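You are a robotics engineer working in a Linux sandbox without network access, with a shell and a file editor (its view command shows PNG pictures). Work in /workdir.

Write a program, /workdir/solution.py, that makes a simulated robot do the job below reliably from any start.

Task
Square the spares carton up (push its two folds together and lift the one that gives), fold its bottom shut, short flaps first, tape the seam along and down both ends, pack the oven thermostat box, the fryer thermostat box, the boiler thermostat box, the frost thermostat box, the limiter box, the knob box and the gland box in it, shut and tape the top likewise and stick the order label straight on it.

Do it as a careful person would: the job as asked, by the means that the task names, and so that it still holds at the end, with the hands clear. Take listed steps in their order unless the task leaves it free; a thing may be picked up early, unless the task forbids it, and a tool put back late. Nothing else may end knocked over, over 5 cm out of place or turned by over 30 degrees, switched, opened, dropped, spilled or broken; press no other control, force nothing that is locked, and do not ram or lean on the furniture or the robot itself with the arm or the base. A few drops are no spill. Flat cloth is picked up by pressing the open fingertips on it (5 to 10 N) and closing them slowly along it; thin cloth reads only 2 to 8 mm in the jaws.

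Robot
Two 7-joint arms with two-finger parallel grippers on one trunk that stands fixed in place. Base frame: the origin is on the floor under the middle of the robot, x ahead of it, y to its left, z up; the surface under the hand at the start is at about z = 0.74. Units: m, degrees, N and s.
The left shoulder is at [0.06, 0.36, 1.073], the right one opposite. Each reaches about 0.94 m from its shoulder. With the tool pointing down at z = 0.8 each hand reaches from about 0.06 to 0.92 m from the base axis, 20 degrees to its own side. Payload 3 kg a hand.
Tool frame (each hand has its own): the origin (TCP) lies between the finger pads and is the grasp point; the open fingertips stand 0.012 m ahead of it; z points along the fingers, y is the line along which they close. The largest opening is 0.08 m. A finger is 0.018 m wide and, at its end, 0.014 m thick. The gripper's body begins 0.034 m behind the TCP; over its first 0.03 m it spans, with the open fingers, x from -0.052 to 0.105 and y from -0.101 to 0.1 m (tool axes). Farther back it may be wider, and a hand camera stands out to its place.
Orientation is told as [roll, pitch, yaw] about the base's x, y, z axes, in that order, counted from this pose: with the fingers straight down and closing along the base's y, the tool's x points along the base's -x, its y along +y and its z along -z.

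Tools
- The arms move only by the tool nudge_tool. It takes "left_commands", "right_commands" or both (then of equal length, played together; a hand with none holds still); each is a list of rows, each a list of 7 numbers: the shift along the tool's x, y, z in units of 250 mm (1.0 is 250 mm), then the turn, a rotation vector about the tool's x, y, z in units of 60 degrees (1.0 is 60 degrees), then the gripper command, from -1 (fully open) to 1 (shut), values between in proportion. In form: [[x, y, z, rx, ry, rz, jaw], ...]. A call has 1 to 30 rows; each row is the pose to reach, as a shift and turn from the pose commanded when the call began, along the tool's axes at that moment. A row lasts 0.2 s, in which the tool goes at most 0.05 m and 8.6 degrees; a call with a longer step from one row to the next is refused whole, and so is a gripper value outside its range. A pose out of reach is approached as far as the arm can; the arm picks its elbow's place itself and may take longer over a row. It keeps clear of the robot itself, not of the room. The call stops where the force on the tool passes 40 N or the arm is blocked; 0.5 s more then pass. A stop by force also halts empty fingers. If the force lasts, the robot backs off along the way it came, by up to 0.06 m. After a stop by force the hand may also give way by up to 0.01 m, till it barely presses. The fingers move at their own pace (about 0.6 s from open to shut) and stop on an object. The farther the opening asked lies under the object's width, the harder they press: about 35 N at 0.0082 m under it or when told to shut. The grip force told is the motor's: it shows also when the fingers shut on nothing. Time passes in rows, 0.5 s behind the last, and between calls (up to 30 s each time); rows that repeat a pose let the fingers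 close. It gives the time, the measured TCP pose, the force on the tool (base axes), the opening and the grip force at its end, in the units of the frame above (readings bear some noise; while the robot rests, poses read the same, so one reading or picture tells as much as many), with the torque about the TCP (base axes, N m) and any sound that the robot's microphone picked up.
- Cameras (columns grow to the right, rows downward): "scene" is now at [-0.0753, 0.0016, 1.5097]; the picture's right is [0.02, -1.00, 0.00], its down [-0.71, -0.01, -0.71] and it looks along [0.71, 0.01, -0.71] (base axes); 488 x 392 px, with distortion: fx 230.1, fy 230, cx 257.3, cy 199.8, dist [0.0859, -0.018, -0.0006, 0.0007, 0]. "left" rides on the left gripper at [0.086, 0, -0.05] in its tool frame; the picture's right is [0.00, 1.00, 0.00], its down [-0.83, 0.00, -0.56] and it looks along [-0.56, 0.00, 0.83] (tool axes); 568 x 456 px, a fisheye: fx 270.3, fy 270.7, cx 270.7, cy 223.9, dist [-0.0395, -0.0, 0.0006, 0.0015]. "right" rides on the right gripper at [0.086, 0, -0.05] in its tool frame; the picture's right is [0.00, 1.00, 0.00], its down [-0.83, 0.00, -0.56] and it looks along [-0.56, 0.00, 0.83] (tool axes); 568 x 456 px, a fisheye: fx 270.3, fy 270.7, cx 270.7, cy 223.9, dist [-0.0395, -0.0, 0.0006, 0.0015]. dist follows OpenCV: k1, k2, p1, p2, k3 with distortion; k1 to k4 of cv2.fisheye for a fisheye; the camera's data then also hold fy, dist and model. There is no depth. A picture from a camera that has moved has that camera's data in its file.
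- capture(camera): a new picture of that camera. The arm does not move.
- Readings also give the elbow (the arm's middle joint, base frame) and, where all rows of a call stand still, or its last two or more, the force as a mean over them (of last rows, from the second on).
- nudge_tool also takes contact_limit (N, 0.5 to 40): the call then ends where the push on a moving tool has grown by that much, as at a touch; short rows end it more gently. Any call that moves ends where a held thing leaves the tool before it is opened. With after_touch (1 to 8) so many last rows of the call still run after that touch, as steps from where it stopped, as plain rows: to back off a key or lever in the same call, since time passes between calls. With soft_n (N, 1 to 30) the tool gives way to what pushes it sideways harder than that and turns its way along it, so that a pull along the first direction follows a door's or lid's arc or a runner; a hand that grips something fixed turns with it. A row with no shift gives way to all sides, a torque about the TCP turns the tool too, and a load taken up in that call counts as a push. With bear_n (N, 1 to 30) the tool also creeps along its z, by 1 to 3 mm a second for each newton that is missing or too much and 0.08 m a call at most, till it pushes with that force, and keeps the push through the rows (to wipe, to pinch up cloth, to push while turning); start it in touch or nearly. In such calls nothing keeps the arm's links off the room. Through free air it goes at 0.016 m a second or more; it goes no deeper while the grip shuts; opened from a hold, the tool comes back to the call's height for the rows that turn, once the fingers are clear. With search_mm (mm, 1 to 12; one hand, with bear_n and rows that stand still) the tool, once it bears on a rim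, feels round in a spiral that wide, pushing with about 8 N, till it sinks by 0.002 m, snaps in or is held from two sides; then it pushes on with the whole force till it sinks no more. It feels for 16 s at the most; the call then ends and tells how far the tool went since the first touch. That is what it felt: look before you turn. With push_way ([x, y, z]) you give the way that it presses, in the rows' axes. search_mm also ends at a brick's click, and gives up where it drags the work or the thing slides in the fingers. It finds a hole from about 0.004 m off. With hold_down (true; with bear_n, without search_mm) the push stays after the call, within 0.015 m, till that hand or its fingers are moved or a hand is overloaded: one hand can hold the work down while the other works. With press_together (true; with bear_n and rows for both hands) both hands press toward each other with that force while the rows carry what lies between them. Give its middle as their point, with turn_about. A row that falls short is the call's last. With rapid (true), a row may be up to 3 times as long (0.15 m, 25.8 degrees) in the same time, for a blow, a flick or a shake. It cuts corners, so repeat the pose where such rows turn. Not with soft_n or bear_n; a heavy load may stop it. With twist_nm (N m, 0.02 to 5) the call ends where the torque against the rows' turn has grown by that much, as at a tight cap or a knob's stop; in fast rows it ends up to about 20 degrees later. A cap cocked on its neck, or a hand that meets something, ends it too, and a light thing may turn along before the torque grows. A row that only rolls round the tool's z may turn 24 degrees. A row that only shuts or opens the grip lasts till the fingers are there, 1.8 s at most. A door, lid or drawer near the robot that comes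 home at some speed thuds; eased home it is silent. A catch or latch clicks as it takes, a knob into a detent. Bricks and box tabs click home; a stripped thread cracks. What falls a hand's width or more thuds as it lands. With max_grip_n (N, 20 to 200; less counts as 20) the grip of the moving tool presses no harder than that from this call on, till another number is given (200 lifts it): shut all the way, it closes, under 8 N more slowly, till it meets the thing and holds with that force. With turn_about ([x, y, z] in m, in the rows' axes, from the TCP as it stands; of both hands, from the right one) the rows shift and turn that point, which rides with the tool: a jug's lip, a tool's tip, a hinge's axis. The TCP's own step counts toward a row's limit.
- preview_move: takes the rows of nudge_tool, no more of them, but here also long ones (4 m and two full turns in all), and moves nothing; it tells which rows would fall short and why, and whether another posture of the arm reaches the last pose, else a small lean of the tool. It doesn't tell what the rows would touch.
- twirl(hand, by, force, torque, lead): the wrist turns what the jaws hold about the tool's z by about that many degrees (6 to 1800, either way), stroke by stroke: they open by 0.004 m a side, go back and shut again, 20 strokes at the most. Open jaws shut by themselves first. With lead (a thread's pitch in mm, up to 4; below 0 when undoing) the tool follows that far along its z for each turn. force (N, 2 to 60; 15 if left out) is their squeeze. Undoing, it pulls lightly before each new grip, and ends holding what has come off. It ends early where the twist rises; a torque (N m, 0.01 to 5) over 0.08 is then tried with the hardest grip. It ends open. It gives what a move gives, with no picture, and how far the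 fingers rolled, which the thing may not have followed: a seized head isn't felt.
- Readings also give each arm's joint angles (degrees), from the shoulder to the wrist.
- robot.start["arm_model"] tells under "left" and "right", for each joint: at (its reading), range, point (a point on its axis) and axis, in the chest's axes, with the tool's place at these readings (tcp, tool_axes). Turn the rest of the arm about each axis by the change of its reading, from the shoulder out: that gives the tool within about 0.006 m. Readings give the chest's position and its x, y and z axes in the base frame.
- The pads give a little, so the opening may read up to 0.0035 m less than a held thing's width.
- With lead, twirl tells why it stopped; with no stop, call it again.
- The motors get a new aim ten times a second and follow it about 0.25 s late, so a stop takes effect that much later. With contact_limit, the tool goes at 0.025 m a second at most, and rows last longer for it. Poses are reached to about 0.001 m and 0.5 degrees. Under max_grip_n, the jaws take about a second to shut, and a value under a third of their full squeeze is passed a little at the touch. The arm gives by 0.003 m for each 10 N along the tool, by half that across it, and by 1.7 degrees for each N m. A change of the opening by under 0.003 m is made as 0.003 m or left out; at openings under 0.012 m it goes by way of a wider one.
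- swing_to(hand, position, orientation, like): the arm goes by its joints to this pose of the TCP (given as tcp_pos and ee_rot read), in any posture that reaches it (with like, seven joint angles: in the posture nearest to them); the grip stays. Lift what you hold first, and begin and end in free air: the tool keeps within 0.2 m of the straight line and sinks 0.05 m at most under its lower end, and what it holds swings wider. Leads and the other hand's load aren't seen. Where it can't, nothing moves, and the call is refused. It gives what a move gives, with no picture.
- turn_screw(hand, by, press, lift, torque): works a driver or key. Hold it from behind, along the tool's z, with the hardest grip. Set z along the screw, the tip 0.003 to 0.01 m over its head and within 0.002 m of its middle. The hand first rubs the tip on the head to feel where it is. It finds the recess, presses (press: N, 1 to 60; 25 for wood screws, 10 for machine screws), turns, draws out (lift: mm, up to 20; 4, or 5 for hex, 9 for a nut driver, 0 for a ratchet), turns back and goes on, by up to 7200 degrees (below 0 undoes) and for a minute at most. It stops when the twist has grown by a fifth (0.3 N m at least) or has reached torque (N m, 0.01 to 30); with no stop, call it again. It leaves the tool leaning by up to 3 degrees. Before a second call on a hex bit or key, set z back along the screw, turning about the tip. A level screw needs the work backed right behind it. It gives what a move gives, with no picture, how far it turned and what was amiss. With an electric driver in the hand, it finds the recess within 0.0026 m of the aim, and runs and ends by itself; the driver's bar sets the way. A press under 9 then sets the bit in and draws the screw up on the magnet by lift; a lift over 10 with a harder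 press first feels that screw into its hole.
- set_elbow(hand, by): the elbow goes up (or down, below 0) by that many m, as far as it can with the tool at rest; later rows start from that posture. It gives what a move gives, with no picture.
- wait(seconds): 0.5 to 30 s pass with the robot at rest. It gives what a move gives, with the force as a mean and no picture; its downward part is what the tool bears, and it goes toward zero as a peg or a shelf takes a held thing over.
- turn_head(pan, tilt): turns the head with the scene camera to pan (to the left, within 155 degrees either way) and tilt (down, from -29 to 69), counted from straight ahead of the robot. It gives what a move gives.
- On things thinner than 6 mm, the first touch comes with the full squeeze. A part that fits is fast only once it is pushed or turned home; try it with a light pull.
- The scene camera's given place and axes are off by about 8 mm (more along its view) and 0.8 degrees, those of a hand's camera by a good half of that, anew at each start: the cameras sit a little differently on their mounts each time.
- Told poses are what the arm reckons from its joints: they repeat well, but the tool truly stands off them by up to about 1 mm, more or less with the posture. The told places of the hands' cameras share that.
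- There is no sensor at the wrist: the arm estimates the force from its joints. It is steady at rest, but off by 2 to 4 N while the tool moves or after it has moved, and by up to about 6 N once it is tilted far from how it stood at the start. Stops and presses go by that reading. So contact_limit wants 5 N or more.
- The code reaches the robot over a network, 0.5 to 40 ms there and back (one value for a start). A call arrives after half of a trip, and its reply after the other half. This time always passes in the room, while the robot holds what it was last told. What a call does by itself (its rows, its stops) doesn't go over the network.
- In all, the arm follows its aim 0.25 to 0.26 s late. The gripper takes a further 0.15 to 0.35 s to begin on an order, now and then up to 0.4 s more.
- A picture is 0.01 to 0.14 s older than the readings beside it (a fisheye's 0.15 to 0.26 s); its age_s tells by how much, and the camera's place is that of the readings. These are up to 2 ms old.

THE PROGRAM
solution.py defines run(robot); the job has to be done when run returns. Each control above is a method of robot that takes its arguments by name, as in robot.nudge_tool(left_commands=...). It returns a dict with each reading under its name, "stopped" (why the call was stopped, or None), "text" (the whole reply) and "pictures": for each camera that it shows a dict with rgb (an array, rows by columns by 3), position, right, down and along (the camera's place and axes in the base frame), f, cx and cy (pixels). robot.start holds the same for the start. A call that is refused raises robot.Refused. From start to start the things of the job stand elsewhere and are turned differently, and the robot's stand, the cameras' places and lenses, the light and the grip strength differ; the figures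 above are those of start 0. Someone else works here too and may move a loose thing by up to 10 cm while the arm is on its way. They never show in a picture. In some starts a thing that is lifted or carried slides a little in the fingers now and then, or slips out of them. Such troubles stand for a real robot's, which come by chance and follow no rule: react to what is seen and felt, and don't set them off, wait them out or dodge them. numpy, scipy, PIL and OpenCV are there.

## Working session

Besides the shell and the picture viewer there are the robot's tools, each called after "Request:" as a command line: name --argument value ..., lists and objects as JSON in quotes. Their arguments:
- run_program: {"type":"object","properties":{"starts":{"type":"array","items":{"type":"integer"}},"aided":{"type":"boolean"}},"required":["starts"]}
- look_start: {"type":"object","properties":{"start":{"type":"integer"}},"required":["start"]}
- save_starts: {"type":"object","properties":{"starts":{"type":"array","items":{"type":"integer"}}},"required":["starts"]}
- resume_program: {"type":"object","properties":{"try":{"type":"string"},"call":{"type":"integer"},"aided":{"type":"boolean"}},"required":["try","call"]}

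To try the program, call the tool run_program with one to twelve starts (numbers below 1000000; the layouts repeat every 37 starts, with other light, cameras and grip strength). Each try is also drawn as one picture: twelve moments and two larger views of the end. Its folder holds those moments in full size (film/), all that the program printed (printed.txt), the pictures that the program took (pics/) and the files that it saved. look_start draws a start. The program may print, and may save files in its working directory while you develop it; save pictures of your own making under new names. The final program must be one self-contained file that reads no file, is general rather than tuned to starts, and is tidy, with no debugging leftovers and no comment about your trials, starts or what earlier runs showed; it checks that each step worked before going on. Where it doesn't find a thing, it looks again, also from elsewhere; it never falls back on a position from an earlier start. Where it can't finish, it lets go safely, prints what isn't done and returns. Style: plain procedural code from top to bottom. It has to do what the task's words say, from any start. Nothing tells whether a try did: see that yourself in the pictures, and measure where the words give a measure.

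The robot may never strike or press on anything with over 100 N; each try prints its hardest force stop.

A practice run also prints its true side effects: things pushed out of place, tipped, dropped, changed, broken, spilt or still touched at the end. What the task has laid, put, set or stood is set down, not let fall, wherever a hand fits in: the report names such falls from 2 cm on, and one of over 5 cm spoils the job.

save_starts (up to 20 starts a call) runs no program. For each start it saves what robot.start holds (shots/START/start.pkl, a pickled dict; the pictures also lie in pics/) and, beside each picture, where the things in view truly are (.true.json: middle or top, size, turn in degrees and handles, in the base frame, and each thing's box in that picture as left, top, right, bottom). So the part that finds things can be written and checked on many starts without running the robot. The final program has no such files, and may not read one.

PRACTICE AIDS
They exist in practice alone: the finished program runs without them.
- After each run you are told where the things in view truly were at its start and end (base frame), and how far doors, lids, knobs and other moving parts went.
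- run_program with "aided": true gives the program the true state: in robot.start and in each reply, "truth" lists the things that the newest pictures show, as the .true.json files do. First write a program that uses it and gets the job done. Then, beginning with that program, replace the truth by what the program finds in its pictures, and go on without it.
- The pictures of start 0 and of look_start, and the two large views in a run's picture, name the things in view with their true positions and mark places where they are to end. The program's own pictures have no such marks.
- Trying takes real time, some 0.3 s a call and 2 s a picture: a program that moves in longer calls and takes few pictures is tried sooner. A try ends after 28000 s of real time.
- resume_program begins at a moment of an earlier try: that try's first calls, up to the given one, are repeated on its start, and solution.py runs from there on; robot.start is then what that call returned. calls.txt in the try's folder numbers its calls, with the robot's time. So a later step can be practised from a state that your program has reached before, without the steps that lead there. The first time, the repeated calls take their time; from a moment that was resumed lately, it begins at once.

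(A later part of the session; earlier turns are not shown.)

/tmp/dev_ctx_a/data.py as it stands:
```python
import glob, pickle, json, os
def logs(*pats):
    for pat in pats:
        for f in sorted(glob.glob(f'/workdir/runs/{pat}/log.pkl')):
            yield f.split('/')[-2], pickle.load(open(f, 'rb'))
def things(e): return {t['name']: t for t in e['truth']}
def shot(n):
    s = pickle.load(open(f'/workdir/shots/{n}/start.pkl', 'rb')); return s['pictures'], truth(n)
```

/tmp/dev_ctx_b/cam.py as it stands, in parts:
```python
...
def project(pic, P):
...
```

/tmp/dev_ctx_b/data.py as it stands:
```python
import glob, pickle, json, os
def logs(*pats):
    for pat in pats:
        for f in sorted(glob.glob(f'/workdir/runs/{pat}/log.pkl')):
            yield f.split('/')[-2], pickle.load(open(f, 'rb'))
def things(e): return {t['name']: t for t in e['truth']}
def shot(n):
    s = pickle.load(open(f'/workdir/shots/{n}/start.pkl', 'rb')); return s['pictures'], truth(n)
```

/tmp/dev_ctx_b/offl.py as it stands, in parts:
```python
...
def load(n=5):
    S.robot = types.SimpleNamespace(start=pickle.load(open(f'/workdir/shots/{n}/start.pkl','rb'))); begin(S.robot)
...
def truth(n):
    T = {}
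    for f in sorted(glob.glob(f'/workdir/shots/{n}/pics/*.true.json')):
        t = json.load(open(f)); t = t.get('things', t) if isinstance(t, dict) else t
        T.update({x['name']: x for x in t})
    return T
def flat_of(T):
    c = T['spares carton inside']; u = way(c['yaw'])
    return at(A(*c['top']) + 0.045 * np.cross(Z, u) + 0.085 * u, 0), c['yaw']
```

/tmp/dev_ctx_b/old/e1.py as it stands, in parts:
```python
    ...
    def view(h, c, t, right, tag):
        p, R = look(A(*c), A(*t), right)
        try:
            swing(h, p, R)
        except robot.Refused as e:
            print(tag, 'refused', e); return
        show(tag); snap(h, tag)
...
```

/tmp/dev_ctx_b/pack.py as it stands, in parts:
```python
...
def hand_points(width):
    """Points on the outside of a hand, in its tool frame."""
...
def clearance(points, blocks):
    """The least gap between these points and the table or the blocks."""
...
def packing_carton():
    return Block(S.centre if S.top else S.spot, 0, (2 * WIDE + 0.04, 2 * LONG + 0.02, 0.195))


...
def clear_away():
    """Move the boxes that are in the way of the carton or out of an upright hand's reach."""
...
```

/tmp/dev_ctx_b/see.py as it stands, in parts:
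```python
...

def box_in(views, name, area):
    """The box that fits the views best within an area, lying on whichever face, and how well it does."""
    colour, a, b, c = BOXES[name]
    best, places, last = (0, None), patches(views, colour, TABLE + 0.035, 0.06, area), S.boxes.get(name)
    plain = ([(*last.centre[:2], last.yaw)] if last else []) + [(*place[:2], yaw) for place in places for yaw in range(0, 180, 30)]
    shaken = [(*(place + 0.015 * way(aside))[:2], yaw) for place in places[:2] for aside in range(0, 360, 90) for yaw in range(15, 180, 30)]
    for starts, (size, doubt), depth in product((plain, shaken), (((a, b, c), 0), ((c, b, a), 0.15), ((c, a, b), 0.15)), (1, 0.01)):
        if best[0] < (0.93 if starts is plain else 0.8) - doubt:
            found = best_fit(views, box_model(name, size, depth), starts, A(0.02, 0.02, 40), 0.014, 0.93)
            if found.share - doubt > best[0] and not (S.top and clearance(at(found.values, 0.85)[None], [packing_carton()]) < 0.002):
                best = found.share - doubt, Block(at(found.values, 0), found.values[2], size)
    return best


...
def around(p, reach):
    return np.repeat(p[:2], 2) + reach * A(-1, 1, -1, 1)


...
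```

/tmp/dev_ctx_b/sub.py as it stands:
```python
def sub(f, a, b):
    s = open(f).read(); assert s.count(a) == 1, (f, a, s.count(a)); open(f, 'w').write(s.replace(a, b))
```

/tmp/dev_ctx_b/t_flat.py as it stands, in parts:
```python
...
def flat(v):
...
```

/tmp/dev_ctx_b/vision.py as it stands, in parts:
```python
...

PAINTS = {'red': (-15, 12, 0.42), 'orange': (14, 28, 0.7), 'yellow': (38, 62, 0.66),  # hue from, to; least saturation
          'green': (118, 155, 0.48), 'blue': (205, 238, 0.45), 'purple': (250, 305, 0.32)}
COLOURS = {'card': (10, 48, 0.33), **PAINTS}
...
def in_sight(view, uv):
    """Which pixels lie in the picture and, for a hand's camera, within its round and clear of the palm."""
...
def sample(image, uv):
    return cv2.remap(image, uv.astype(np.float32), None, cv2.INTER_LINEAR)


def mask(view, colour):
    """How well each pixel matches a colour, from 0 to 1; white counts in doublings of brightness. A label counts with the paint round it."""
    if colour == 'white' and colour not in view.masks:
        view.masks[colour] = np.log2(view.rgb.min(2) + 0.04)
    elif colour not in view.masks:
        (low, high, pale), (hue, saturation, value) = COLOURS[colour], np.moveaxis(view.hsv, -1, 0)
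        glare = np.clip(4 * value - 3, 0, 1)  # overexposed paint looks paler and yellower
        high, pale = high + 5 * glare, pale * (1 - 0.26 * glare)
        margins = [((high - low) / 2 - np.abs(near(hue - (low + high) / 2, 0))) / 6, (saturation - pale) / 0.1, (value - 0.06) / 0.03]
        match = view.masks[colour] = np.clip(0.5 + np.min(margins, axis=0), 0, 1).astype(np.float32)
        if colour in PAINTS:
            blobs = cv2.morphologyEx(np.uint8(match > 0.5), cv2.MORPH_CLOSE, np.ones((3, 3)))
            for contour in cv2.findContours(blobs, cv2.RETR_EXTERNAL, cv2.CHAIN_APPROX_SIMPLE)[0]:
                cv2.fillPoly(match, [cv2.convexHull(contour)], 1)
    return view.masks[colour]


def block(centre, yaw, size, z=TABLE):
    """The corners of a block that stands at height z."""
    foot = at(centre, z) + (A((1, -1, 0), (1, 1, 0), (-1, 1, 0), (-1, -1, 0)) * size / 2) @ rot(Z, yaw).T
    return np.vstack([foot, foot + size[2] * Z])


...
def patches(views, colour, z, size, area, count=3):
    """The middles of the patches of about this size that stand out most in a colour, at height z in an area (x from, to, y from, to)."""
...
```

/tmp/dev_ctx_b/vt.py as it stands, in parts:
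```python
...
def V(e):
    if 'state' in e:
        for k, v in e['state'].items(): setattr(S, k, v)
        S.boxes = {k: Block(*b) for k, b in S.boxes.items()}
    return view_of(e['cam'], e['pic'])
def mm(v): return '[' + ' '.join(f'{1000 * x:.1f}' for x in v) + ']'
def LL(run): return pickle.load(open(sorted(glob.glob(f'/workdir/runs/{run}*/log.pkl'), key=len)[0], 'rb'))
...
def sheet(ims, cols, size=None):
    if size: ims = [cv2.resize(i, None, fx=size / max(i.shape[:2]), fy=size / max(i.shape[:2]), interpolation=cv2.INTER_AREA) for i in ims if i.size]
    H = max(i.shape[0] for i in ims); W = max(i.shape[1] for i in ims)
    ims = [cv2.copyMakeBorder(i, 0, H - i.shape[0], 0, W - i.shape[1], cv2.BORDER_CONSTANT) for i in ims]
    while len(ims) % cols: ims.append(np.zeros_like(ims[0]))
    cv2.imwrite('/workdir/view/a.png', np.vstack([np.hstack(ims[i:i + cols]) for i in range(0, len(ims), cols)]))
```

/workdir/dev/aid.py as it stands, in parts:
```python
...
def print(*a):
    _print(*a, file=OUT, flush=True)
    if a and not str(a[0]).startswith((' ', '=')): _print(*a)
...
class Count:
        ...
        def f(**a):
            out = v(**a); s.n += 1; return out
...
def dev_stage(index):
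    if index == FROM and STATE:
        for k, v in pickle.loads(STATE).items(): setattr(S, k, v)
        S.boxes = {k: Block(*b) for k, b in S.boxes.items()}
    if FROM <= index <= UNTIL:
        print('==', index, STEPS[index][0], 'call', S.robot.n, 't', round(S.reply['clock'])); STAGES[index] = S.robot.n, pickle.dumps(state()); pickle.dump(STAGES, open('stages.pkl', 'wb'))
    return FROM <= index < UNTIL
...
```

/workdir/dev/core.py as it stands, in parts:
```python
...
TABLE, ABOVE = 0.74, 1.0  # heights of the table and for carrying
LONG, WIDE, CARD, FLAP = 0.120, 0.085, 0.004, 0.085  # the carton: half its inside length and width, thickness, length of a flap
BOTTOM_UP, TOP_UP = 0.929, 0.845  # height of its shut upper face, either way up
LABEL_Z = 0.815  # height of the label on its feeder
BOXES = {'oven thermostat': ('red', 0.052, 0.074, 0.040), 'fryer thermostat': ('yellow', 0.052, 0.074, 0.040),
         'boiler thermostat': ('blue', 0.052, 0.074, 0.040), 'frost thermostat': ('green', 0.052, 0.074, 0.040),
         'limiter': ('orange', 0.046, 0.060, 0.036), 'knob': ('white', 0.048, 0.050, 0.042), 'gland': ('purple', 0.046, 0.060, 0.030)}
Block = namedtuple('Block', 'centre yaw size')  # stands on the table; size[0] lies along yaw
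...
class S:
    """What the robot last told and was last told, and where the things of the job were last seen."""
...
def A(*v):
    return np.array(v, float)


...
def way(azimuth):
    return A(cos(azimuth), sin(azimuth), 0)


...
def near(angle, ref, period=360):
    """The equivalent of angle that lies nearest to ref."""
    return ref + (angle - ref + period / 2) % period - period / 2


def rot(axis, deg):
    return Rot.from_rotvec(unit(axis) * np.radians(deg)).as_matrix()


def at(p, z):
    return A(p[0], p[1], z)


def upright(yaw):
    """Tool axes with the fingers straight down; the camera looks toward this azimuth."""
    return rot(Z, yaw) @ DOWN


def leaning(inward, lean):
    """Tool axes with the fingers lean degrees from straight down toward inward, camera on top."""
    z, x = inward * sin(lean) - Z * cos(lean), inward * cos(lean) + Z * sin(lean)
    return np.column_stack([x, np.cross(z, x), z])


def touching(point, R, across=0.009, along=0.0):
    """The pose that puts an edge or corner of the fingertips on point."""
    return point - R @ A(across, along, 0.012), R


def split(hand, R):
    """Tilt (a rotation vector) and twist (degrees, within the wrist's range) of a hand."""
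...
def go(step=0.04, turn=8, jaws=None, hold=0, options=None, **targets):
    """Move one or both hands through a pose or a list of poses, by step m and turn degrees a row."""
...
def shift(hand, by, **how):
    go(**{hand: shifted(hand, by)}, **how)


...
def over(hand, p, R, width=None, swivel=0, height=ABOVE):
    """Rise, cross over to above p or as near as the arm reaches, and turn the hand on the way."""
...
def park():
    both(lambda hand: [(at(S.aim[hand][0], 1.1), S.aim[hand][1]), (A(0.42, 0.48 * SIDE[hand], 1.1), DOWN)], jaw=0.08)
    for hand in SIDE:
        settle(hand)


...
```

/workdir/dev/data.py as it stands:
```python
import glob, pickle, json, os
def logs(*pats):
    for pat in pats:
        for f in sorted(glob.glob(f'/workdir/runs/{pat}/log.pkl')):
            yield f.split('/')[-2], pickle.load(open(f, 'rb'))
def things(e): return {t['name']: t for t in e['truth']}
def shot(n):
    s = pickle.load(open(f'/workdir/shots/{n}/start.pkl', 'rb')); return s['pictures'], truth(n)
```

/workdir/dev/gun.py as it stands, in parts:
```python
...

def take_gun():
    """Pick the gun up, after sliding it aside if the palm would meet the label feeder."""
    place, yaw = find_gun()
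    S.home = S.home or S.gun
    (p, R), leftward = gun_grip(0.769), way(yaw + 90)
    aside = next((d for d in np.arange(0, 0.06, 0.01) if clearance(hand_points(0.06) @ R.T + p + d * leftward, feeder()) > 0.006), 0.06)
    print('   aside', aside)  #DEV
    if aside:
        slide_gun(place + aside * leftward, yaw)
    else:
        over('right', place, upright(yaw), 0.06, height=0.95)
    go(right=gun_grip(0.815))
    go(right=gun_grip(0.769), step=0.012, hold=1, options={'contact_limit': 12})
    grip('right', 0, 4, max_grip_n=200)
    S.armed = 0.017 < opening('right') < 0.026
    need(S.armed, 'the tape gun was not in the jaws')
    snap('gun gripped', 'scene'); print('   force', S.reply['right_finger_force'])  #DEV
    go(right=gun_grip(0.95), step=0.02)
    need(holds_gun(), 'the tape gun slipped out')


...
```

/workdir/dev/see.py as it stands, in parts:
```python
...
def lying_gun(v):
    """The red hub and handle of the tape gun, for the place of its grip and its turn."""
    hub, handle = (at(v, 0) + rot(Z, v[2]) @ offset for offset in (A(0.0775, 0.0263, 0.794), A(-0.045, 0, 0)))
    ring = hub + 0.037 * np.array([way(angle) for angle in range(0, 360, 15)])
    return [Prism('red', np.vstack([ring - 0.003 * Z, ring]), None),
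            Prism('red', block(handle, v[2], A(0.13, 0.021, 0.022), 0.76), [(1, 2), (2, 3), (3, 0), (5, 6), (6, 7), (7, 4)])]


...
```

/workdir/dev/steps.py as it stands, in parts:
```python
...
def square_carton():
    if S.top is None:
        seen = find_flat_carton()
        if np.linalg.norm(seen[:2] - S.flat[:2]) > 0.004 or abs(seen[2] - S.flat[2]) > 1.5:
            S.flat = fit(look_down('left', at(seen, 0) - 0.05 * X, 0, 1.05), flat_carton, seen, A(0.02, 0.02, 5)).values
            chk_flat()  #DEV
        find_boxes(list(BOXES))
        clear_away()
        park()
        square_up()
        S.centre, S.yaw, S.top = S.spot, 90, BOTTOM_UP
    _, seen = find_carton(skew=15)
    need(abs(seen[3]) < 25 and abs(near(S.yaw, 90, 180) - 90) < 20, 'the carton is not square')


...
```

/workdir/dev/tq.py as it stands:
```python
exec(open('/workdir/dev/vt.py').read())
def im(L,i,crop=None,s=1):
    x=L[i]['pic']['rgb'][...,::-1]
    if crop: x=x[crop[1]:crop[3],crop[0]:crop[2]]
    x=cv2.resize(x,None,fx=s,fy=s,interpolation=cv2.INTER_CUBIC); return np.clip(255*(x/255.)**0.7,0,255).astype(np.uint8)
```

```bash
cd /workdir/dev; cat > t_rg.py <<'E'
exec(open('/workdir/dev/vt.py').read())
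for n in range(37):
    T=truth(n)
    if 'red tape gun' not in T or 'spares carton inside' not in T: print(n,'?',list(T)[:3]); continue
    c,yaw=flat_of(T); u=way(yaw); g=T['red tape gun']; grip_=at(A(*g['centre'])+rot(Z,g['yaw'])@A(-0.042,-0.017,0),0)
    roll=grip_+rot(Z,g['yaw'])@A(0.0775,0.0263,0); middle=c-0.018*np.cross(Z,u); fold=middle+0.205*u
    l=T.get('order label')
    d=roll-fold
    R=leaning(-u,6.5)@rot(Z,180); p=touching(at(fold+0.008*u,0.748),R,-0.009)[0]
    pts=np.vstack([hand_points(0.03)@R.T+p+k*Z for k in (0,0.02,0.04)])
    gap=np.maximum(np.linalg.norm((pts-roll)[:,:2],axis=1)-0.053, pts[:,2]-0.794).min()
    print(n, 'roll from fold', mm([d@u, d@np.cross(Z,u)]), 'gap', round(gap*1000), 'yaw',yaw,g['yaw'], 'gun',mm(grip_[:2]), 'label', l and (mm(A(*l['centre'][:2])-grip_[:2]), l['yaw']+90))
E
python3 t_rg.py
```

```text
0 ? ['spares carton', 'oven thermostat box', 'spares carton inside']
1 ? ['oven thermostat box', 'spares carton inside', 'fryer thermostat box']
2 ? ['spares carton', 'oven thermostat box', 'spares carton inside']
3 ? ['spares carton', 'oven thermostat box', 'spares carton inside']
4 ? ['spares carton', 'oven thermostat box', 'spares carton inside']
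5 roll from fold [95.7 72.5] gap -1 yaw -90.0 0.0 gun [612.0 -342.0] label ('[63.0 -143.0]', 0.0)
6 ? ['oven thermostat box', 'spares carton inside', 'fryer thermostat box']
7 ? ['spares carton', 'oven thermostat box', 'spares carton inside']
8 ? ['spares carton', 'oven thermostat box', 'spares carton inside']
9 roll from fold [95.7 72.5] gap -1 yaw -90.0 0.0 gun [662.0 -242.0] label ('[63.0 -143.0]', 0.0)
10 roll from fold [94.7 181.5] gap 43 yaw -93.0 11.0 gun [649.0 -357.7] label ('[-96.0 -178.3]', 33.0)
11 ? ['spares carton', 'oven thermostat box', 'spares carton inside']
12 ? ['spares carton', 'oven thermostat box', 'spares carton inside']
13 roll from fold [73.1 -133.4] gap -4 yaw -55.0 2.0 gun [628.6 -402.5] label ('[157.4 -128.5]', -7.0)
14 roll from fold [95.7 72.5] gap -1 yaw -90.0 0.0 gun [662.0 -342.0] label ('[63.0 -143.0]', 0.0)
15 ? ['oven thermostat box', 'spares carton inside', 'fryer thermostat box']
16 ? ['oven thermostat box', 'spares carton inside', 'fryer thermostat box']
17 roll from fold [95.7 72.5] gap -1 yaw -90.0 0.0 gun [612.0 -292.0] label ('[63.0 -143.0]', 0.0)
18 ? ['spares carton', 'oven thermostat box', 'spares carton inside']
19 ? ['spares carton', 'oven thermostat box', 'spares carton inside']
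20 roll from fold [95.7 72.5] gap -1 yaw -90.0 0.0 gun [612.0 -392.0] label ('[63.0 -143.0]', 0.0)
21 ? ['spares carton', 'oven thermostat box', 'spares carton inside']
22 ? ['spares carton', 'oven thermostat box', 'spares carton inside']
23 roll from fold [63.4 -78.7] gap -4 yaw -75.0 0.0 gun [608.0 -374.0] label ('[75.0 -156.0]', -37.0)
24 roll from fold [95.7 72.5] gap -1 yaw -90.0 0.0 gun [662.0 -242.0] label ('[63.0 -143.0]', 0.0)
25 ? ['spares carton', 'oven thermostat box', 'spares carton inside']
26 roll from fold [102.5 11.4] gap -2 yaw -80.0 3.0 gun [614.9 -412.2] label ('[160.1 -145.8]', 5.0)
27 roll from fold [91.1 55.1] gap -4 yaw -88.0 6.0 gun [628.0 -369.3] label ('[126.0 -148.7]', 1.0)
28 ? ['spares carton', 'oven thermostat box', 'spares carton inside']
29 ? ['spares carton', 'oven thermostat box', 'spares carton inside']
30 ? ['spares carton', 'oven thermostat box', 'spares carton inside']
31 ? ['spares carton', 'oven thermostat box', 'spares carton inside']
32 ? ['spares carton', 'oven thermostat box', 'spares carton inside']
33 ? ['spares carton', 'oven thermostat box', 'spares carton inside']
34 ? ['spares carton', 'oven thermostat box', 'spares carton inside']
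35 ? ['spares carton', 'oven thermostat box', 'spares carton inside']
36 ? ['spares carton', 'oven thermostat box', 'spares carton inside']
```

```bash
cd /workdir/dev; cat > t_rg.py <<'E'
exec(open('/workdir/dev/vt.py').read())
import re
for d in sorted(glob.glob('/workdir/runs/*/stages.pkl')):
    st=pickle.load(open(d,'rb'))
    if 1 not in st or 0 not in st: continue
    s=pickle.loads(st[1][1]); log=open(d.replace('stages.pkl','log.txt')).read()
    c,yaw=at(s['flat'],0),s['flat'][2]; u=way(yaw); grip_,gy=s['gun']
    roll=grip_+rot(Z,gy)@A(0.0775,0.0263,0); middle=c-0.018*np.cross(Z,u); fold=middle+0.205*u
    v=roll-fold
    print(d.split('/')[-2], mm([v@u, v@np.cross(Z,u)]), 'label', mm((s['label'][0]-grip_)[:2]), round(s['label'][1]), re.findall(r'touch (\S+)',log), re.findall(r'strain (\S+)',log), [x[:30] for x in re.findall(r'square_carton: (.*)',log)])
E
python3 t_rg.py
```

```text
092_start14 [94.9 73.6] label [62.0 -143.6] 0 [] ['0.0072'] []
095_start1 [97.5 279.7] label [-52.9 -181.0] -3 [] ['0.0079'] []
095_start2 [61.4 80.5] label [2.2 -198.7] 28 [] ['0.0065'] ['the fingertips missed the fold']
095_start4 [125.5 114.5] label [147.0 -146.3] -37 [] ['0.0063'] []
095_start6 [53.7 96.1] label [-101.6 -184.7] 17 [] ['0.0089'] []
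098_start11 [95.0 73.1] label [62.5 -142.0] 1 ['0.0069', '0.0073'] ['-0.0011', '0.0085'] ['the carton did not open betwee']
098_start12 [135.7 68.5] label [-57.3 -149.2] -29 ['0.0062'] ['0.007'] []
098_start13 [74.5 -130.2] label [155.7 -127.3] -7 ['0.0065'] ['0.0069'] []
098_start15 [66.9 116.0] label [62.6 -143.5] 0 ['0.0068'] ['0.0084'] []
098_start16 [52.8 217.7] label [33.1 -214.3] -12 ['0.0067'] ['0.0083'] []
098_start24 [95.7 72.8] label [63.9 -142.2] 0 ['0.0081'] ['0.0081'] []
098_start35 [71.9 167.4] label [52.3 -218.1] 10 ['0.0071'] ['0.008'] []
098_start6 [53.7 96.2] label [-101.5 -184.8] 17 ['0.0074'] ['0.009'] []
098_start7 [74.9 76.9] label [103.5 -145.1] 6 ['0.0061'] ['0.0073'] []
098_start9 [96.2 74.4] label [62.2 -143.3] 0 ['0.0078'] ['0.0079'] []
107_start24 [95.3 73.2] label [64.2 -142.1] 0 ['0.0077'] ['0.0087'] ['the carton is not where it was']
107_start27 [92.0 53.3] label [125.3 -148.7] 1 ['0.007'] ['0.008'] []
107_start31 [95.5 72.5] label [63.4 -143.1] 0 ['0.0073'] ['0.0084'] []
107_start9 [95.8 73.7] label [62.1 -143.2] 0 ['0.0079'] ['0.0087'] []
109_start37 [136.9 117.8] label [-130.2 -130.7] -6 ['0.0072'] ['0.0082'] []
109_start40 [73.7 213.2] label [14.2 -167.8] -3 ['0.0063'] ['0.0073'] []
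109_start45 [80.9 94.5] label [80.2 -185.0] -15 ['0.0069'] ['0.0081'] []
109_start47 [94.3 183.5] label [-96.2 -178.2] 33 ['0.0072'] ['0.0079'] []
109_start54 [94.9 74.4] label [61.3 -143.0] 0 ['0.0075'] ['0.0085'] []
109_start55 [91.3 47.5] label [89.5 -197.4] -23 ['0.0072'] ['0.0076'] []
109_start56 [54.6 -22.2] label [-56.2 -131.8] 4 [] [] ['stopped in row 3 (right hand):', 'stopped in row 3 (right hand):', 'stopped in row 3 (right hand):']
109_start57 [95.8 73.1] label [62.6 -143.2] 0 ['0.0074'] ['0.0078'] []
109_start58 [82.9 -29.5] label [20.6 -153.3] 2 ['0.0074'] ['0.0075'] ['stopped in row 3 (right hand):']
109_start59 [147.1 -37.3] label [23.7 -188.4] 10 ['0.0066', '0.0069'] ['0.0005', '0.007'] ['a fingertip slid off its fold']
```

```bash
cd /workdir/dev; PYTHONPATH=. python3 - <<'E'
from sub import sub
sub('gun.py', """def take_gun():
""", '''def shove_gun_off():
    """Push the gun away by its roll if that lies where the right hand comes down on the flat carton's fold."""
    (place, yaw), u = S.gun, way(S.flat[2])
    hub = place + rot(Z, yaw) @ HUB
    gap, aside, _ = (hub - at(S.flat, 0)) @ rot(Z, S.flat[2]) - A(LONG + WIDE, -0.018, 0)
    if gap < 0.09 and abs(aside) < 0.09:
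        p, R = at(hub - 0.072 * u, 0.782), upright(S.flat[2])
        over('right', p, R, 0.03)
        go(right=[(at(p, 0.84), R), (p, R)], step=0.02)
        shift('right', (0.112 - gap) * u, step=0.004, hold=1)
        shift('right', 0.06 * Z - 0.01 * u, step=0.015)
        S.home, S.gun = S.home or S.gun, (place + (0.1 - gap) * u, yaw)


def take_gun():
''')
sub('steps.py', """        clear_away()
        park()
""", """        clear_away()
        park()
        shove_gun_off()
""")
sub('see.py', """    hub, handle = (at(v, 0) + rot(Z, v[2]) @ offset for offset in (A(0.0775, 0.0263, 0.794), A(-0.045, 0, 0)))
""", """    hub, handle = (at(v, 0) + rot(Z, v[2]) @ offset for offset in (at(HUB, 0.794), -0.045 * X))
""")
sub('core.py', """LABEL_Z = 0.815""", """HUB = np.array([0.0775, 0.0263, 0])  # the middle of the tape gun's roll, from the place of its grip
LABEL_Z = 0.815""")
E
./lg.sh 109_start54 | sed -n '1,22p;/== 5/,$p' | cut -c1-150;  python3 lv.py 109_start54 1 3 list | tr ' ' '\n' | sed -n '11,22p;60,100p' | tr '\n' ' '
```

```text
== 0 find the things call 0 t 0
   settle left (array([ -10.,   32.,   45.,   86.,  -24.,   71., -142.]), array([  25.,   25.,   -0.,   87.,   -0.,   68., -155.])) [-0 0 0]
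   settle left False [1 1 1]
   cameras 0.97 [3 4 -1 -4 -3 -7] [1 -2 3 -5 2 -7] [1 1 1 -4 7 6]
   flat [635 35] -90.3 err [-0 -0] -0.3
   corner [460 635 0]
   gun [612 -291] -0.2 1.00 err [-0 1] -0.2
   label [673 -434] -0.1 0.98 err [-2 1] -0.1
== 1 square the carton up call 33 t 55
   BOX fryer thermostat 0.57 [453 -83] err [-72 -580] 11 False 0 11
   BOX frost thermostat 0.63 [726 301] err [-0 -2] -1 False 0 11
   BOX limiter 0.56 [688 -235] err [66 -588] -47 False 0 11
   BOX fryer thermostat 0.57 [453 -83] err [-72 -580] 11 False 0 12
   BOX frost thermostat 0.63 [726 301] err [-0 -2] -1 False 0 12
   BOX limiter 0.81 [698 -199] err [76 -552] -72 False 0 12
   BOX fryer thermostat 0.57 [453 -83] err [-72 -580] 11 False 0 13
   move limiter (('right', -90, 0, -24, 0.018, 0), '[540 275 0]', 30)
   BOX limiter 0.44 [653 -136] err [31 -489] -22 False 0 15
The limiter box: the limiter box is not where it was
   settle left False [0 -2 -1]
   BOX limiter 0.56 [684 -201] err [62 -554] -65 False 0 16
   BOX limiter 0.69 [695 -201] err [73 -554] -3 False 0 17
== 5 pack the boxes call 273 t 562
   carton [-2 -0] 89.1 sk0 0.80 err [1 1] -0.9
   settle left (array([-32.,  -4.,  35., 112.,   3.,  71.,   2.]), array([  4.,  -3.,  -0., 112.,  -0.,  71.,   4.])) [0 -0 -0]
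   BOX limiter none
   BOX limiter 0.54 [635 159] err [13 -194] 63 False 0 68
   BOX limiter 0.65 [750 95] err [128 -258] -21 False 0 69
   gripped oven thermostat 0.051 599.5
   carton [-5 0] 89.0 sk-1 0.85 err [-2 1] -1.0
   set 0.051 0.0058 False
   gripped fryer thermostat 0.0506 629.0
   carton [-5 -2] 89.2 sk-1 0.82 err [-2 0] -0.8
   set 0.0506 -0.001 False
   gripped boiler thermostat 0.0506 659.5
   carton [-5 -2] 89.3 sk-1 0.82 err [-2 0] -0.7
   settle left (array([30., 28.,  0., 89., -0., 62., 29.]), array([  4.,  32.,  32.,  89., -18.,  64.,  40.])) [0 0 -0]
   set 0.0508 -0.0006 False
   gripped frost thermostat 0.0 689.9
The frost thermostat box: the frost thermostat box is not in the jaws
   gripped frost thermostat 0.0508 707.6
   carton [-5 -2] 89.0 sk-1 0.83 err [-2 -0] -1.0
   settle left (array([ -18.,   35.,   60.,  101.,  -33.,   65., -128.]), array([  13.,   21.,   21.,  102.,   -9.,   58., -143.])) [-0 0 0]
   set 0.0508 -0.0009 False
   ove[49 59 767]90/0 fry[-41 57 767]89/0 boi[44 -16 766]90/4 fro[-42 -15 766]90/4
pack_boxes: the limiter box cannot be reached
   TROUBLE call 363 t 727 ['pack_boxes:1584'] qL[ 12  21  23 102 -10  58 -142] qR[-29 25 16 112 66 87 44]
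   carton [-3 -2] 89.5 sk0 0.83 err [0 -1] -0.5
   BOX limiter none
   BOX limiter 0.53 [636 155] err [14 -198] -31 True 0 89
   BOX limiter 0.62 [740 91] err [118 -262] -20 False 0 90
   BOX limiter 0.62 [740 91] err [118 -262] -20 False 0 91
pack_boxes: the limiter box cannot be reached
   TROUBLE call 385 t 767 ['pack_boxes:1584'] qL[ -9  3  -6 105  0  72 -114] qR[-29 25 15 112 66 87 44]
   carton [-2 -2] 89.6 sk0 0.81 err [1 -0] -0.4
   BOX limiter none
   BOX limiter 0.53 [636 155] err [14 -198] -29 True 0 96
   BOX limiter 0.75 [748 84] err [126 -269] 71 False 0 97
pack_boxes: the limiter box cannot be reached
   TROUBLE call 404 t 801 ['pack_boxes:1584'] qL[ 11 -6 11 115  1 71 21] qR[-29 25 15 112 67 87 44]
Not done: pack the boxes; fold the top shut; tape the top; stick the label on.
10:s/find_flat_carton 11:l/find_boxes 12:l/find_boxes 13:l/find_boxes 14:l/find_boxes 15:r/pick 16:l/find_boxes 17:l/find_boxes 18:r/pick 19:l/find_boxes 20:l/find_boxes 21:r/pick 57:s/flipped 58:l/find_carton 59:r/find_carton 60:l/find_carton 61:r/find_carton 62:s/turned 63:l/find_carton 64:r/find_carton 65:l/find_carton 66:r/find_carton 67:l/find_boxes 68:l/find_boxes 69:l/find_boxes 70:l/pick 71:r/stow 72:s/stow 73:l/pick 74:r/stow 75:s/stow 76:l/pick 77:r/stow 78:s/stow 79:l/pick 80:l/find_boxes 81:l/pick 82:r/stow 83:s/stow 84:l/inside 85:s/trouble 86:l/find_carton 87:r/find_carton 88:l/find_boxes 89:l/find_boxes 90:l/find_boxes 91:l/find_boxes 92:s/trouble 93:l/find_carton 94:r/find_carton 95:l/find_boxes 96:l/find_boxes 97:l/find_boxes 
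```

```bash
cd /workdir/dev; python3 - <<'E'
exec(open('/workdir/dev/tq.py').read())
L=LL('109_start54')
sheet([L[i]['pic']['rgb'][...,::-1].copy() for i in (11,12,67,1)],2)
for i in (11,12,13,67):
    e=L[i]; v=V(e); T=things(e)
    for n in ('oven thermostat','fryer thermostat','frost thermostat','limiter'):
        t=T.get(n+' box')
        if t:
            c=A(*t['centre']); pts=block(c,t['yaw'],A(*t['size'])*A(0.85,0.85,1))[4:]
            uv=project(v,pts); h=sample(v.hsv,uv[None])[0]; print(i,n,np.round(h,2).tolist())
E
```

```text
11 oven thermostat [[6.090000152587891, 0.6000000238418579, 0.9800000190734863], [7.239999771118164, 0.6299999952316284, 0.9300000071525574], [8.229999542236328, 0.6399999856948853, 0.7900000214576721], [6.230000019073486, 0.6299999952316284, 0.9100000262260437]]
11 fryer thermostat [[51.31999969482422, 0.6399999856948853, 0.9900000095367432], [54.34000015258789, 0.550000011920929, 0.9900000095367432], [51.2599983215332, 0.6200000047683716, 0.7699999809265137], [45.689998626708984, 0.8100000023841858, 0.8299999833106995]]
11 frost thermostat [[120.37999725341797, 0.4300000071525574, 0.8799999952316284], [121.77999877929688, 0.44999998807907104, 0.8600000143051147], [124.97000122070312, 0.4699999988079071, 0.9100000262260437], [124.26000213623047, 0.4699999988079071, 0.9399999976158142]]
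11 limiter [[33.119998931884766, 0.3799999952316284, 0.9900000095367432], [34.34000015258789, 0.36000001430511475, 1.0], [32.349998474121094, 0.41999998688697815, 0.9200000166893005], [31.700000762939453, 0.4099999964237213, 0.9399999976158142]]
12 oven thermostat [[5.510000228881836, 0.75, 0.9800000190734863], [0.0, 0.0, 0.0], [0.0, 0.0, 0.0], [7.920000076293945, 0.7200000286102295, 0.7900000214576721]]
12 fryer thermostat [[0.0, 0.0, 0.0], [0.0, 0.0, 0.0], [0.0, 0.0, 0.0], [0.0, 0.0, 0.0]]
12 frost thermostat [[120.51000213623047, 0.44999998807907104, 0.8799999952316284], [122.54000091552734, 0.49000000953674316, 0.7900000214576721], [121.3499984741211, 0.47999998927116394, 0.7799999713897705], [119.45999908447266, 0.44999998807907104, 0.8500000238418579]]
12 limiter [[27.690000534057617, 0.6299999952316284, 0.9300000071525574], [30.959999084472656, 0.5299999713897705, 0.9800000190734863], [28.760000228881836, 0.6100000143051147, 0.8700000047683716], [26.690000534057617, 0.6600000262260437, 0.8199999928474426]]
13 oven thermostat [[6.090000152587891, 0.6499999761581421, 0.8899999856948853], [9.130000114440918, 0.6499999761581421, 0.8100000023841858], [12.670000076293945, 0.6299999952316284, 0.6499999761581421], [6.449999809265137, 0.6800000071525574, 0.7300000190734863]]
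13 fryer thermostat [[54.88999938964844, 0.5, 0.9200000166893005], [55.65999984741211, 0.5, 0.8999999761581421], [54.79999923706055, 0.5299999713897705, 0.6299999952316284], [53.470001220703125, 0.550000011920929, 0.6600000262260437]]
13 frost thermostat [[123.6500015258789, 0.47999998927116394, 0.8100000023841858], [120.12000274658203, 0.46000000834465027, 0.7400000095367432], [125.80000305175781, 0.5099999904632568, 0.7300000190734863], [127.08999633789062, 0.5299999713897705, 0.8600000143051147]]
13 limiter [[31.790000915527344, 0.44999998807907104, 0.9100000262260437], [33.7599983215332, 0.4099999964237213, 0.9200000166893005], [31.780000686645508, 0.47999998927116394, 0.7200000286102295], [32.880001068115234, 0.4699999988079071, 0.699999988079071]]
67 oven thermostat [[7.0, 0.6100000143051147, 0.9700000286102295], [8.130000114440918, 0.6399999856948853, 0.9100000262260437], [7.489999771118164, 0.6499999761581421, 0.800000011920929], [6.269999980926514, 0.6299999952316284, 0.8799999952316284]]
67 fryer thermostat [[51.689998626708984, 0.6399999856948853, 0.9800000190734863], [54.470001220703125, 0.5400000214576721, 0.9800000190734863], [50.56999969482422, 0.6200000047683716, 0.7699999809265137], [46.66999816894531, 0.800000011920929, 0.8299999833106995]]
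67 frost thermostat [[120.9000015258789, 0.4300000071525574, 0.8999999761581421], [121.91000366210938, 0.44999998807907104, 0.8500000238418579], [125.01000213623047, 0.4699999988079071, 0.8899999856948853], [125.05999755859375, 0.47999998927116394, 0.949999988079071]]
67 limiter [[33.11000061035156, 0.3799999952316284, 0.9900000095367432], [34.560001373291016, 0.3700000047683716, 0.9800000190734863], [32.709999084472656, 0.4300000071525574, 0.8999999761581421], [30.899999618530273, 0.4300000071525574, 0.9399999976158142]]
```

View /workdir/view/a.png

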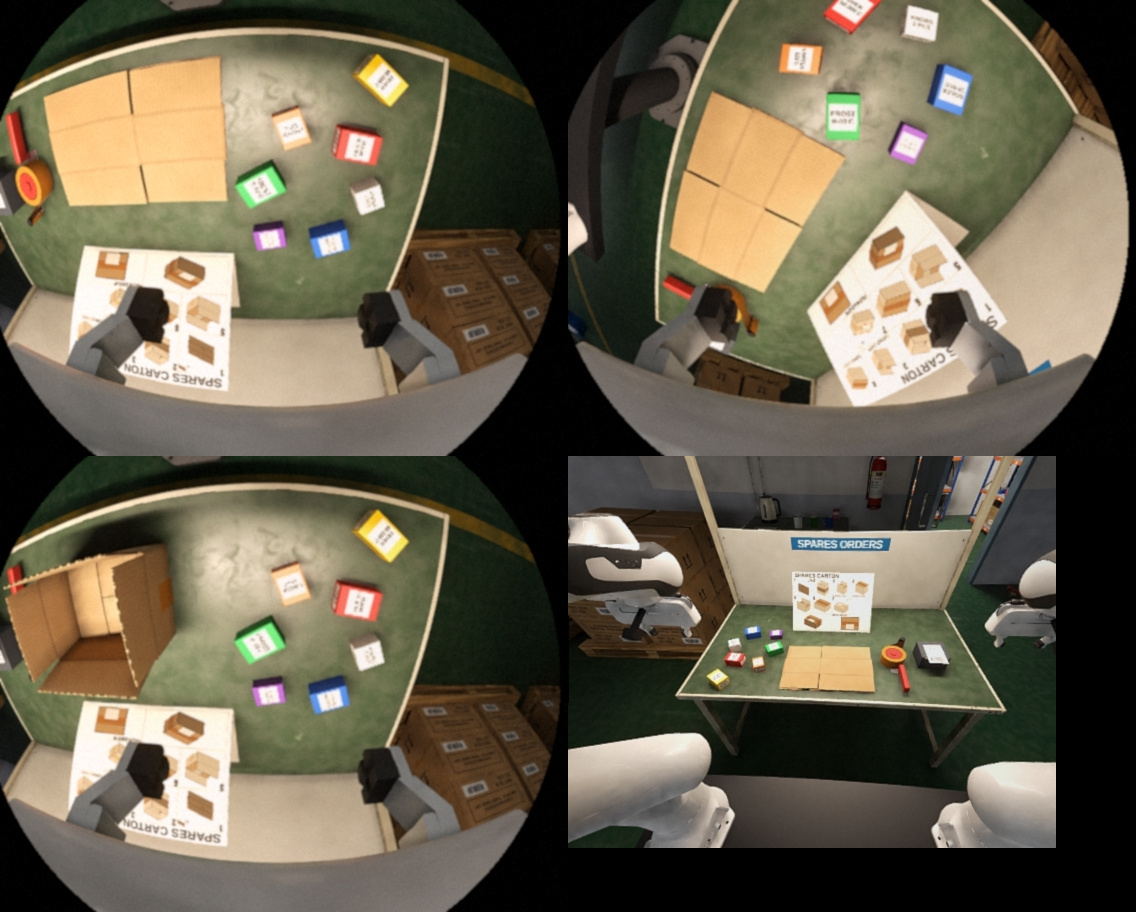

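```bash
cd /workdir/dev; cat t_b2.py; cat > t_col.py <<'E'
exec(open('/workdir/dev/vt.py').read())
rows={}
for run,L in logs('09[2-9]*','10[7-9]*'):
    for i,e in enumerate(L):
        if e['tag'] not in ('find_boxes','pick') or not e['truth'] or 'state' not in e: continue
        v=V(e); T=things(e)
        for n in BOXES:
            t=T.get(n+' box')
            if not t or t['tilt']>5 or t['centre'][2]>0.765: continue
            c=A(*t['centre']); sz=A(*t['size'])
            ring=lambda k,z: np.vstack([np.linspace(p,q,5)[:-1] for P in [block(c,t['yaw'],sz+A(k,k,0))[4*z:4*z+4]] for p,q in zip(P,np.roll(P,1,0))])
            uv=project(v,ring(-0.007,1)); uo=project(v,ring(0.04,0))
            if not in_sight(v,uv).all() or not in_sight(v,uo).all(): continue
            h=np.median(sample(v.hsv,uv[None])[0],0); o=np.median(sample(v.hsv,uo[None])[0],0)
            rows.setdefault(n,[]).append([near(h[0],60) if n[0] in 'of l' else h[0],h[1],h[2],h[1]*h[2],o[0],o[1],o[2],o[1]*o[2],h[1]*h[2]/(o[1]*o[2]+1e-3),h[2]/o[2]])
for n,r in rows.items():
    r=np.array(r); print(n,len(r),' h s v c | table h s v c | c ratio, v ratio')
    for q in (1,10,50,90,99): print('   ',q,np.round(np.percentile(r,q,axis=0),2))
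E
python3 t_col.py
```

```text
exec(open('vt.py').read()); import sys
old, gain = sys.argv[1] == 'old', float(sys.argv[2])
if old: exec(''.join(l for l in open('/tmp/vision_old.py') if '#DEV' not in l))
R = {}
for run, L in logs(*sys.argv[3:]):
    out = []; first = True
    for i, e in enumerate(L):
        if e['tag'] not in ('pick', 'find_boxes'): continue
        e['pic']['rgb'] = np.clip(e['pic']['rgb'] * gain, 0, 255).astype(np.uint8)
        v = V(e); T = things(e); p, Rr = e['pose'][e['cam']]
        if e['tag'] == 'find_boxes':
            if L[i - 1]['tag'] == 'find_boxes' or not first: continue
            names, area = [n for n in BOXES if n + ' box' in T], (0.44, 0.97, -0.2, 0.64); first = False
        else:
            q = p + 0.09 * Rr[:, 2]; names = [min(S.boxes, key=lambda n: np.linalg.norm(S.boxes[n].centre[:2] - q[:2]))]; area = around(S.boxes[names[0]].centre, 0.13)
        for n in names:
            if n + ' box' not in T: continue
            sh, b = box_in([v], n, area); t = T[n + ' box']; d = np.linalg.norm(b.centre[:2] - t['centre'][:2]) if b else 1
            R.setdefault(e['tag'], []).append((sh, d))
            if sh < 0.7 or d > 0.006: out.append(f"{e['tag'][0]}{i}:{n[:3]} {sh:.2f}/{1000 * d:.0f}")
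    print(run[4:], *out, flush=True)
for k, r in R.items(): r = np.array(r); print(k, len(r), 'share', np.percentile(r[:, 0], [2, 10, 50]), 'err', 1000 * np.percentile(r[:, 1], [50, 90, 98]))
oven thermostat 138  h s v c | table h s v c | c ratio, v ratio
    1 [ 3.    0.57  0.44  0.35 40.76  0.11  0.16  0.04  3.15  1.43]
    10 [ 3.64  0.61  0.54  0.42 51.63  0.15  0.2   0.05  4.87  1.75]
    50 [ 4.88  0.76  0.7   0.5  66.22  0.25  0.28  0.06  7.75  2.35]
    90 [ 7.78  0.82  0.88  0.58 81.85  0.32  0.47  0.1   9.65  3.  ]
    99 [ 9.62  0.85  0.95  0.65 90.38  0.36  0.62  0.16 12.18  3.35]
fryer thermostat 170  h s v c | table h s v c | c ratio, v ratio
    1 [41.04  0.32  0.5   0.23 44.29  0.11  0.13  0.04  3.35  1.6 ]
    10 [42.81  0.59  0.63  0.48 52.25  0.16  0.18  0.05  4.93  2.03]
    50 [45.32  0.78  0.76  0.58 68.51  0.27  0.28  0.07  8.51  2.77]
    90 [51.93  0.88  0.96  0.71 83.07  0.35  0.45  0.1  11.15  3.79]
    99 [58.37  0.92  0.99  0.78 89.9   0.39  0.59  0.14 12.26  4.25]
boiler thermostat 191  h s v c | table h s v c | c ratio, v ratio
    1 [49.85  0.14  0.32  0.06 44.09  0.11  0.14  0.03  0.91  1.26]
    10 [215.8    0.41   0.4    0.2   56.28   0.16   0.18   0.04   2.48   1.55]
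    50 [219.4    0.6    0.54   0.33  76.81   0.25   0.29   0.07   4.7    1.93]
    90 [221.32   0.7    0.83   0.45  93.01   0.33   0.48   0.13   7.4    2.43]
    99 [222.4    0.75   0.92   0.52 102.9    0.39   0.6    0.15  11.05   2.75]
frost thermostat 196  h s v c | table h s v c | c ratio, v ratio
    1 [45.72  0.21  0.32  0.09 38.97  0.14  0.14  0.04  1.33  1.14]
    10 [118.24   0.44   0.37   0.22  50.69   0.18   0.18   0.05   2.35   1.4 ]
    50 [127.35   0.61   0.51   0.3   77.67   0.26   0.27   0.07   4.41   1.94]
    90 [131.23   0.7    0.79   0.4   90.65   0.32   0.49   0.13   6.14   2.28]
    99 [133.62   0.75   0.94   0.44  98.14   0.38   0.77   0.18   7.46   2.54]
limiter 218  h s v c | table h s v c | c ratio, v ratio
    1 [20.44  0.25  0.46  0.13 38.55  0.09  0.14  0.04  1.22  1.14]
    10 [21.51  0.42  0.58  0.36 45.23  0.18  0.18  0.05  3.25  1.73]
    50 [23.88  0.78  0.77  0.57 67.18  0.27  0.27  0.07  8.39  2.82]
    90 [31.82  0.86  0.97  0.68 83.23  0.34  0.53  0.14 11.04  3.6 ]
    99 [35.23  0.91  0.99  0.81 87.74  0.37  0.77  0.18 13.81  4.02]
knob 223  h s v c | table h s v c | c ratio, v ratio
    1 [28.69  0.01  0.23  0.01 35.92  0.13  0.14  0.04  0.14  1.  ]
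    10 [31.97  0.05  0.6   0.04 58.03  0.19  0.18  0.05  0.42  2.03]
    50 [40.57  0.12  0.82  0.09 76.15  0.26  0.27  0.07  1.37  3.03]
    90 [55.08  0.18  0.96  0.13 90.99  0.31  0.44  0.11  2.12  3.66]
    99 [61.02  0.23  1.    0.16 93.8   0.36  0.62  0.15  2.73  4.18]
gland 237  h s v c | table h s v c | c ratio, v ratio
    1 [39.79  0.15  0.24  0.05 46.84  0.1   0.14  0.03  0.98  1.13]
    10 [274.23   0.28   0.33   0.11  59.91   0.21   0.16   0.05   1.7    1.42]
    50 [279.54   0.43   0.48   0.21  79.83   0.26   0.26   0.07   2.95   1.83]
    90 [297.6    0.54   0.78   0.31  92.33   0.32   0.49   0.13   4.51   2.18]
    99 [304.49   0.59   0.89   0.39  98.17   0.37   0.62   0.15   6.35   2.51]
```

```bash
cd /workdir/dev; cat > t_b3.py <<'E'
exec(open('vt.py').read()); import sys
from multiprocessing import Pool
gain = float(sys.argv[1]); cv2.setNumThreads(1)
def one(f):
    run, L = f.split('/')[-2], pickle.load(open(f, 'rb')); out = []; R = []; n_fb = 0
    for i, e in enumerate(L):
        if e['tag'] not in ('pick', 'find_boxes') or 'state' not in e: continue
        e['pic']['rgb'] = np.clip(e['pic']['rgb'] * gain, 0, 255).astype(np.uint8)
        v = V(e); T = things(e); p, Rr = e['pose'][e['cam']]
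        on = lambda n: n + ' box' in T and T[n + ' box']['centre'][2] < 0.764
        if e['tag'] == 'find_boxes':
            if L[i - 1]['tag'] == 'find_boxes' or n_fb > 1: continue
            n_fb += 1; names, area = [n for n in BOXES if on(n)], (0.44, 0.97, -0.14, 0.64)
        else:
            q = p + 0.09 * Rr[:, 2]; names = [n for n in BOXES if on(n) and np.linalg.norm(A(*T[n + ' box']['centre'])[:2] - q[:2]) < 0.04]; area = around(q, 0.13)
        for n in names:
            t0 = time.process_time(); sh, b = box_in([v], n, area); t = T[n + ' box']; d = np.linalg.norm(b.centre[:2] - t['centre'][:2]) if b else 1
            R.append((e['tag'] == 'pick', sh, d, time.process_time() - t0, list(BOXES).index(n)))
            if sh < 0.7 or d > 0.008: out.append(f"{e['tag'][0]}{i}:{n[:3]} {sh:.2f}/{1000 * d:.0f}")
    return run[4:], out, R
fs = [f for pat in sys.argv[2:] for f in sorted(glob.glob(f'/workdir/runs/{pat}/log.pkl'))]; RR = []
with Pool(2) as P:
    for run, out, R in P.imap(one, fs):
        RR += R
        if out: print(run, *out, flush=True)
RR = np.array(RR)
for k in (0, 1):
    r = RR[RR[:, 0] == k]; print('fp'[k], len(r), 'share', np.percentile(r[:, 1], [2, 10, 50]), 'err', 1000 * np.percentile(r[:, 2], [50, 90, 98]), 'time', r[:, 3].mean().round(2))
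E
export OMP_NUM_THREADS=1 OPENBLAS_NUM_THREADS=1; time python3 t_b3.py 1 '098*' '107*' '109*'
```

```text
start16 f11:fro 0.65/1 f50:fro 0.62/0
start27 f11:fry 0.63/211 f11:lim 0.40/1 f50:lim 0.65/333
start54 f11:fry 0.57/584 f11:fro 0.63/2 f11:lim 0.44/529 f16:fry 0.50/575 f16:fro 0.63/2 f16:lim 0.56/413
f 321 share [0.629 0.829 0.974] err [2.099 4.492 7.532] time 0.14
p 200 share [0.792 0.814 1.   ] err [1.204 2.609 3.853] time 0.1
real	0m37.766s
user	1m6.846s
sys	0m1.105s
```

```bash
cd /workdir/dev; PYTHONPATH=. python3 - <<'E'
from sub import sub
sub('vision.py', """PAINTS = {'red': (-15, 12, 0.42), 'orange': (14, 28, 0.7), 'yellow': (38, 62, 0.66),  # hue from, to; least saturation
          'green': (118, 155, 0.48), 'blue': (205, 238, 0.45), 'purple': (250, 305, 0.32)}""",
"""PAINTS = {'red': (-15, 13, 0.42), 'orange': (15, 37, 0.7), 'yellow': (39, 66, 0.66),  # hue from, to; least saturation in the shade
          'green': (111, 155, 0.48), 'blue': (200, 240, 0.38), 'purple': (250, 312, 0.24)}""")
sub('vision.py', """        glare = np.clip(4 * value - 3, 0, 1)  # overexposed paint looks paler and yellower
        high, pale = high + 5 * glare, pale * (1 - 0.26 * glare)
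""", """        pale = np.minimum(pale, 0.25 / (value + 0.001))  # paint looks paler in the glare of a lamp
""")
sub('see.py', """    best, places, last = (0, None), patches(views, colour, TABLE + 0.035, 0.06, area), S.boxes.get(name)
""", """    best, last = (0, None), S.boxes.get(name)
    places = [place for place in patches(views, colour, TABLE + 0.035, 0.06, area, 8) if in_the_open(views[0], place)][:3]
""")
sub('see.py', """not (S.top and clearance(at(found.values, 0.85)[None], [packing_carton()]) < 0.002):""", """in_the_open(views[0], found.values):""")
sub('see.py', """def box_in(views, name, area):""", '''def in_the_open(view, place):
    """Whether neither the carton nor the tape gun, which may look like a box, is seen at this place."""
    gun = Block(S.gun[0] + rot(Z, S.gun[1]) @ A(0.042, 0.017, 0), S.gun[1], (0.307, 0.125, 0.058))
    carton = packing_carton() if S.top else Block(S.flat, S.flat[2], (0.41, 0.275, 0.04))
    return clearance(np.linspace(at(place, TABLE + 0.03), view.lens['position'], 40), [gun, carton]) > 0.002


def box_in(views, name, area):''')
E
export OMP_NUM_THREADS=1 OPENBLAS_NUM_THREADS=1; for g in 1 1.3 0.6; do python3 t_b3.py $g '098*' '107*' '109*'; done
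```

```text
start16 f50:fro 0.68/1
start54 f11:fry 0.53/580 f16:fry 0.53/603
start57 f53:gla 0.80/12
f 321 share [0.806 0.875 1.   ] err [2.103 4.23  7.449] time 0.08
p 200 share [0.8   0.829 1.   ] err [1.176 2.489 3.853] time 0.08
start11 f11:fry 0.48/224 f11:kno 0.58/421
start27 f50:lim 0.70/373
start54 f11:fry 0.54/189 f11:lim 0.71/126 f16:fry 0.57/191
f 321 share [0.716 0.882 1.   ] err [2.104 4.371 7.722] time 0.1
p 200 share [0.8   0.838 1.   ] err [1.183 2.489 3.831] time 0.08
start16 f50:fro 0.68/1
start27 f11:lim 0.63/1 f50:lim 0.67/1
start54 f11:fry 0.50/562 f11:lim 0.75/413 f16:lim 0.75/414
f 321 share [0.759 0.867 1.   ] err [2.094 4.189 7.37 ] time 0.09
p 200 share [0.776 0.814 1.   ] err [1.214 2.64  3.855] time 0.11
```

```bash
cd /workdir/dev; python3 - <<'E'
exec(open('/workdir/dev/tq.py').read())
ims=[]
for run,i,c,g in (('109_start54',11,'yellow',1),('109_start54',11,'orange',0.6),('107_start27',50,'orange',1.3),('098_start16',50,'green',1)):
    L=LL(run); e=L[i]; e['pic']['rgb'] = np.clip(e['pic']['rgb'] * g, 0, 255).astype(np.uint8); v=V(e); m=mask(v,c)
    x=e['pic']['rgb'][...,::-1].astype(float); x=x*0.6+m[...,None]*A(255,0,255)*0.4; ims.append(x[:340].astype(np.uint8))
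sheet(ims,2)
E
```

```text
(no output)
```

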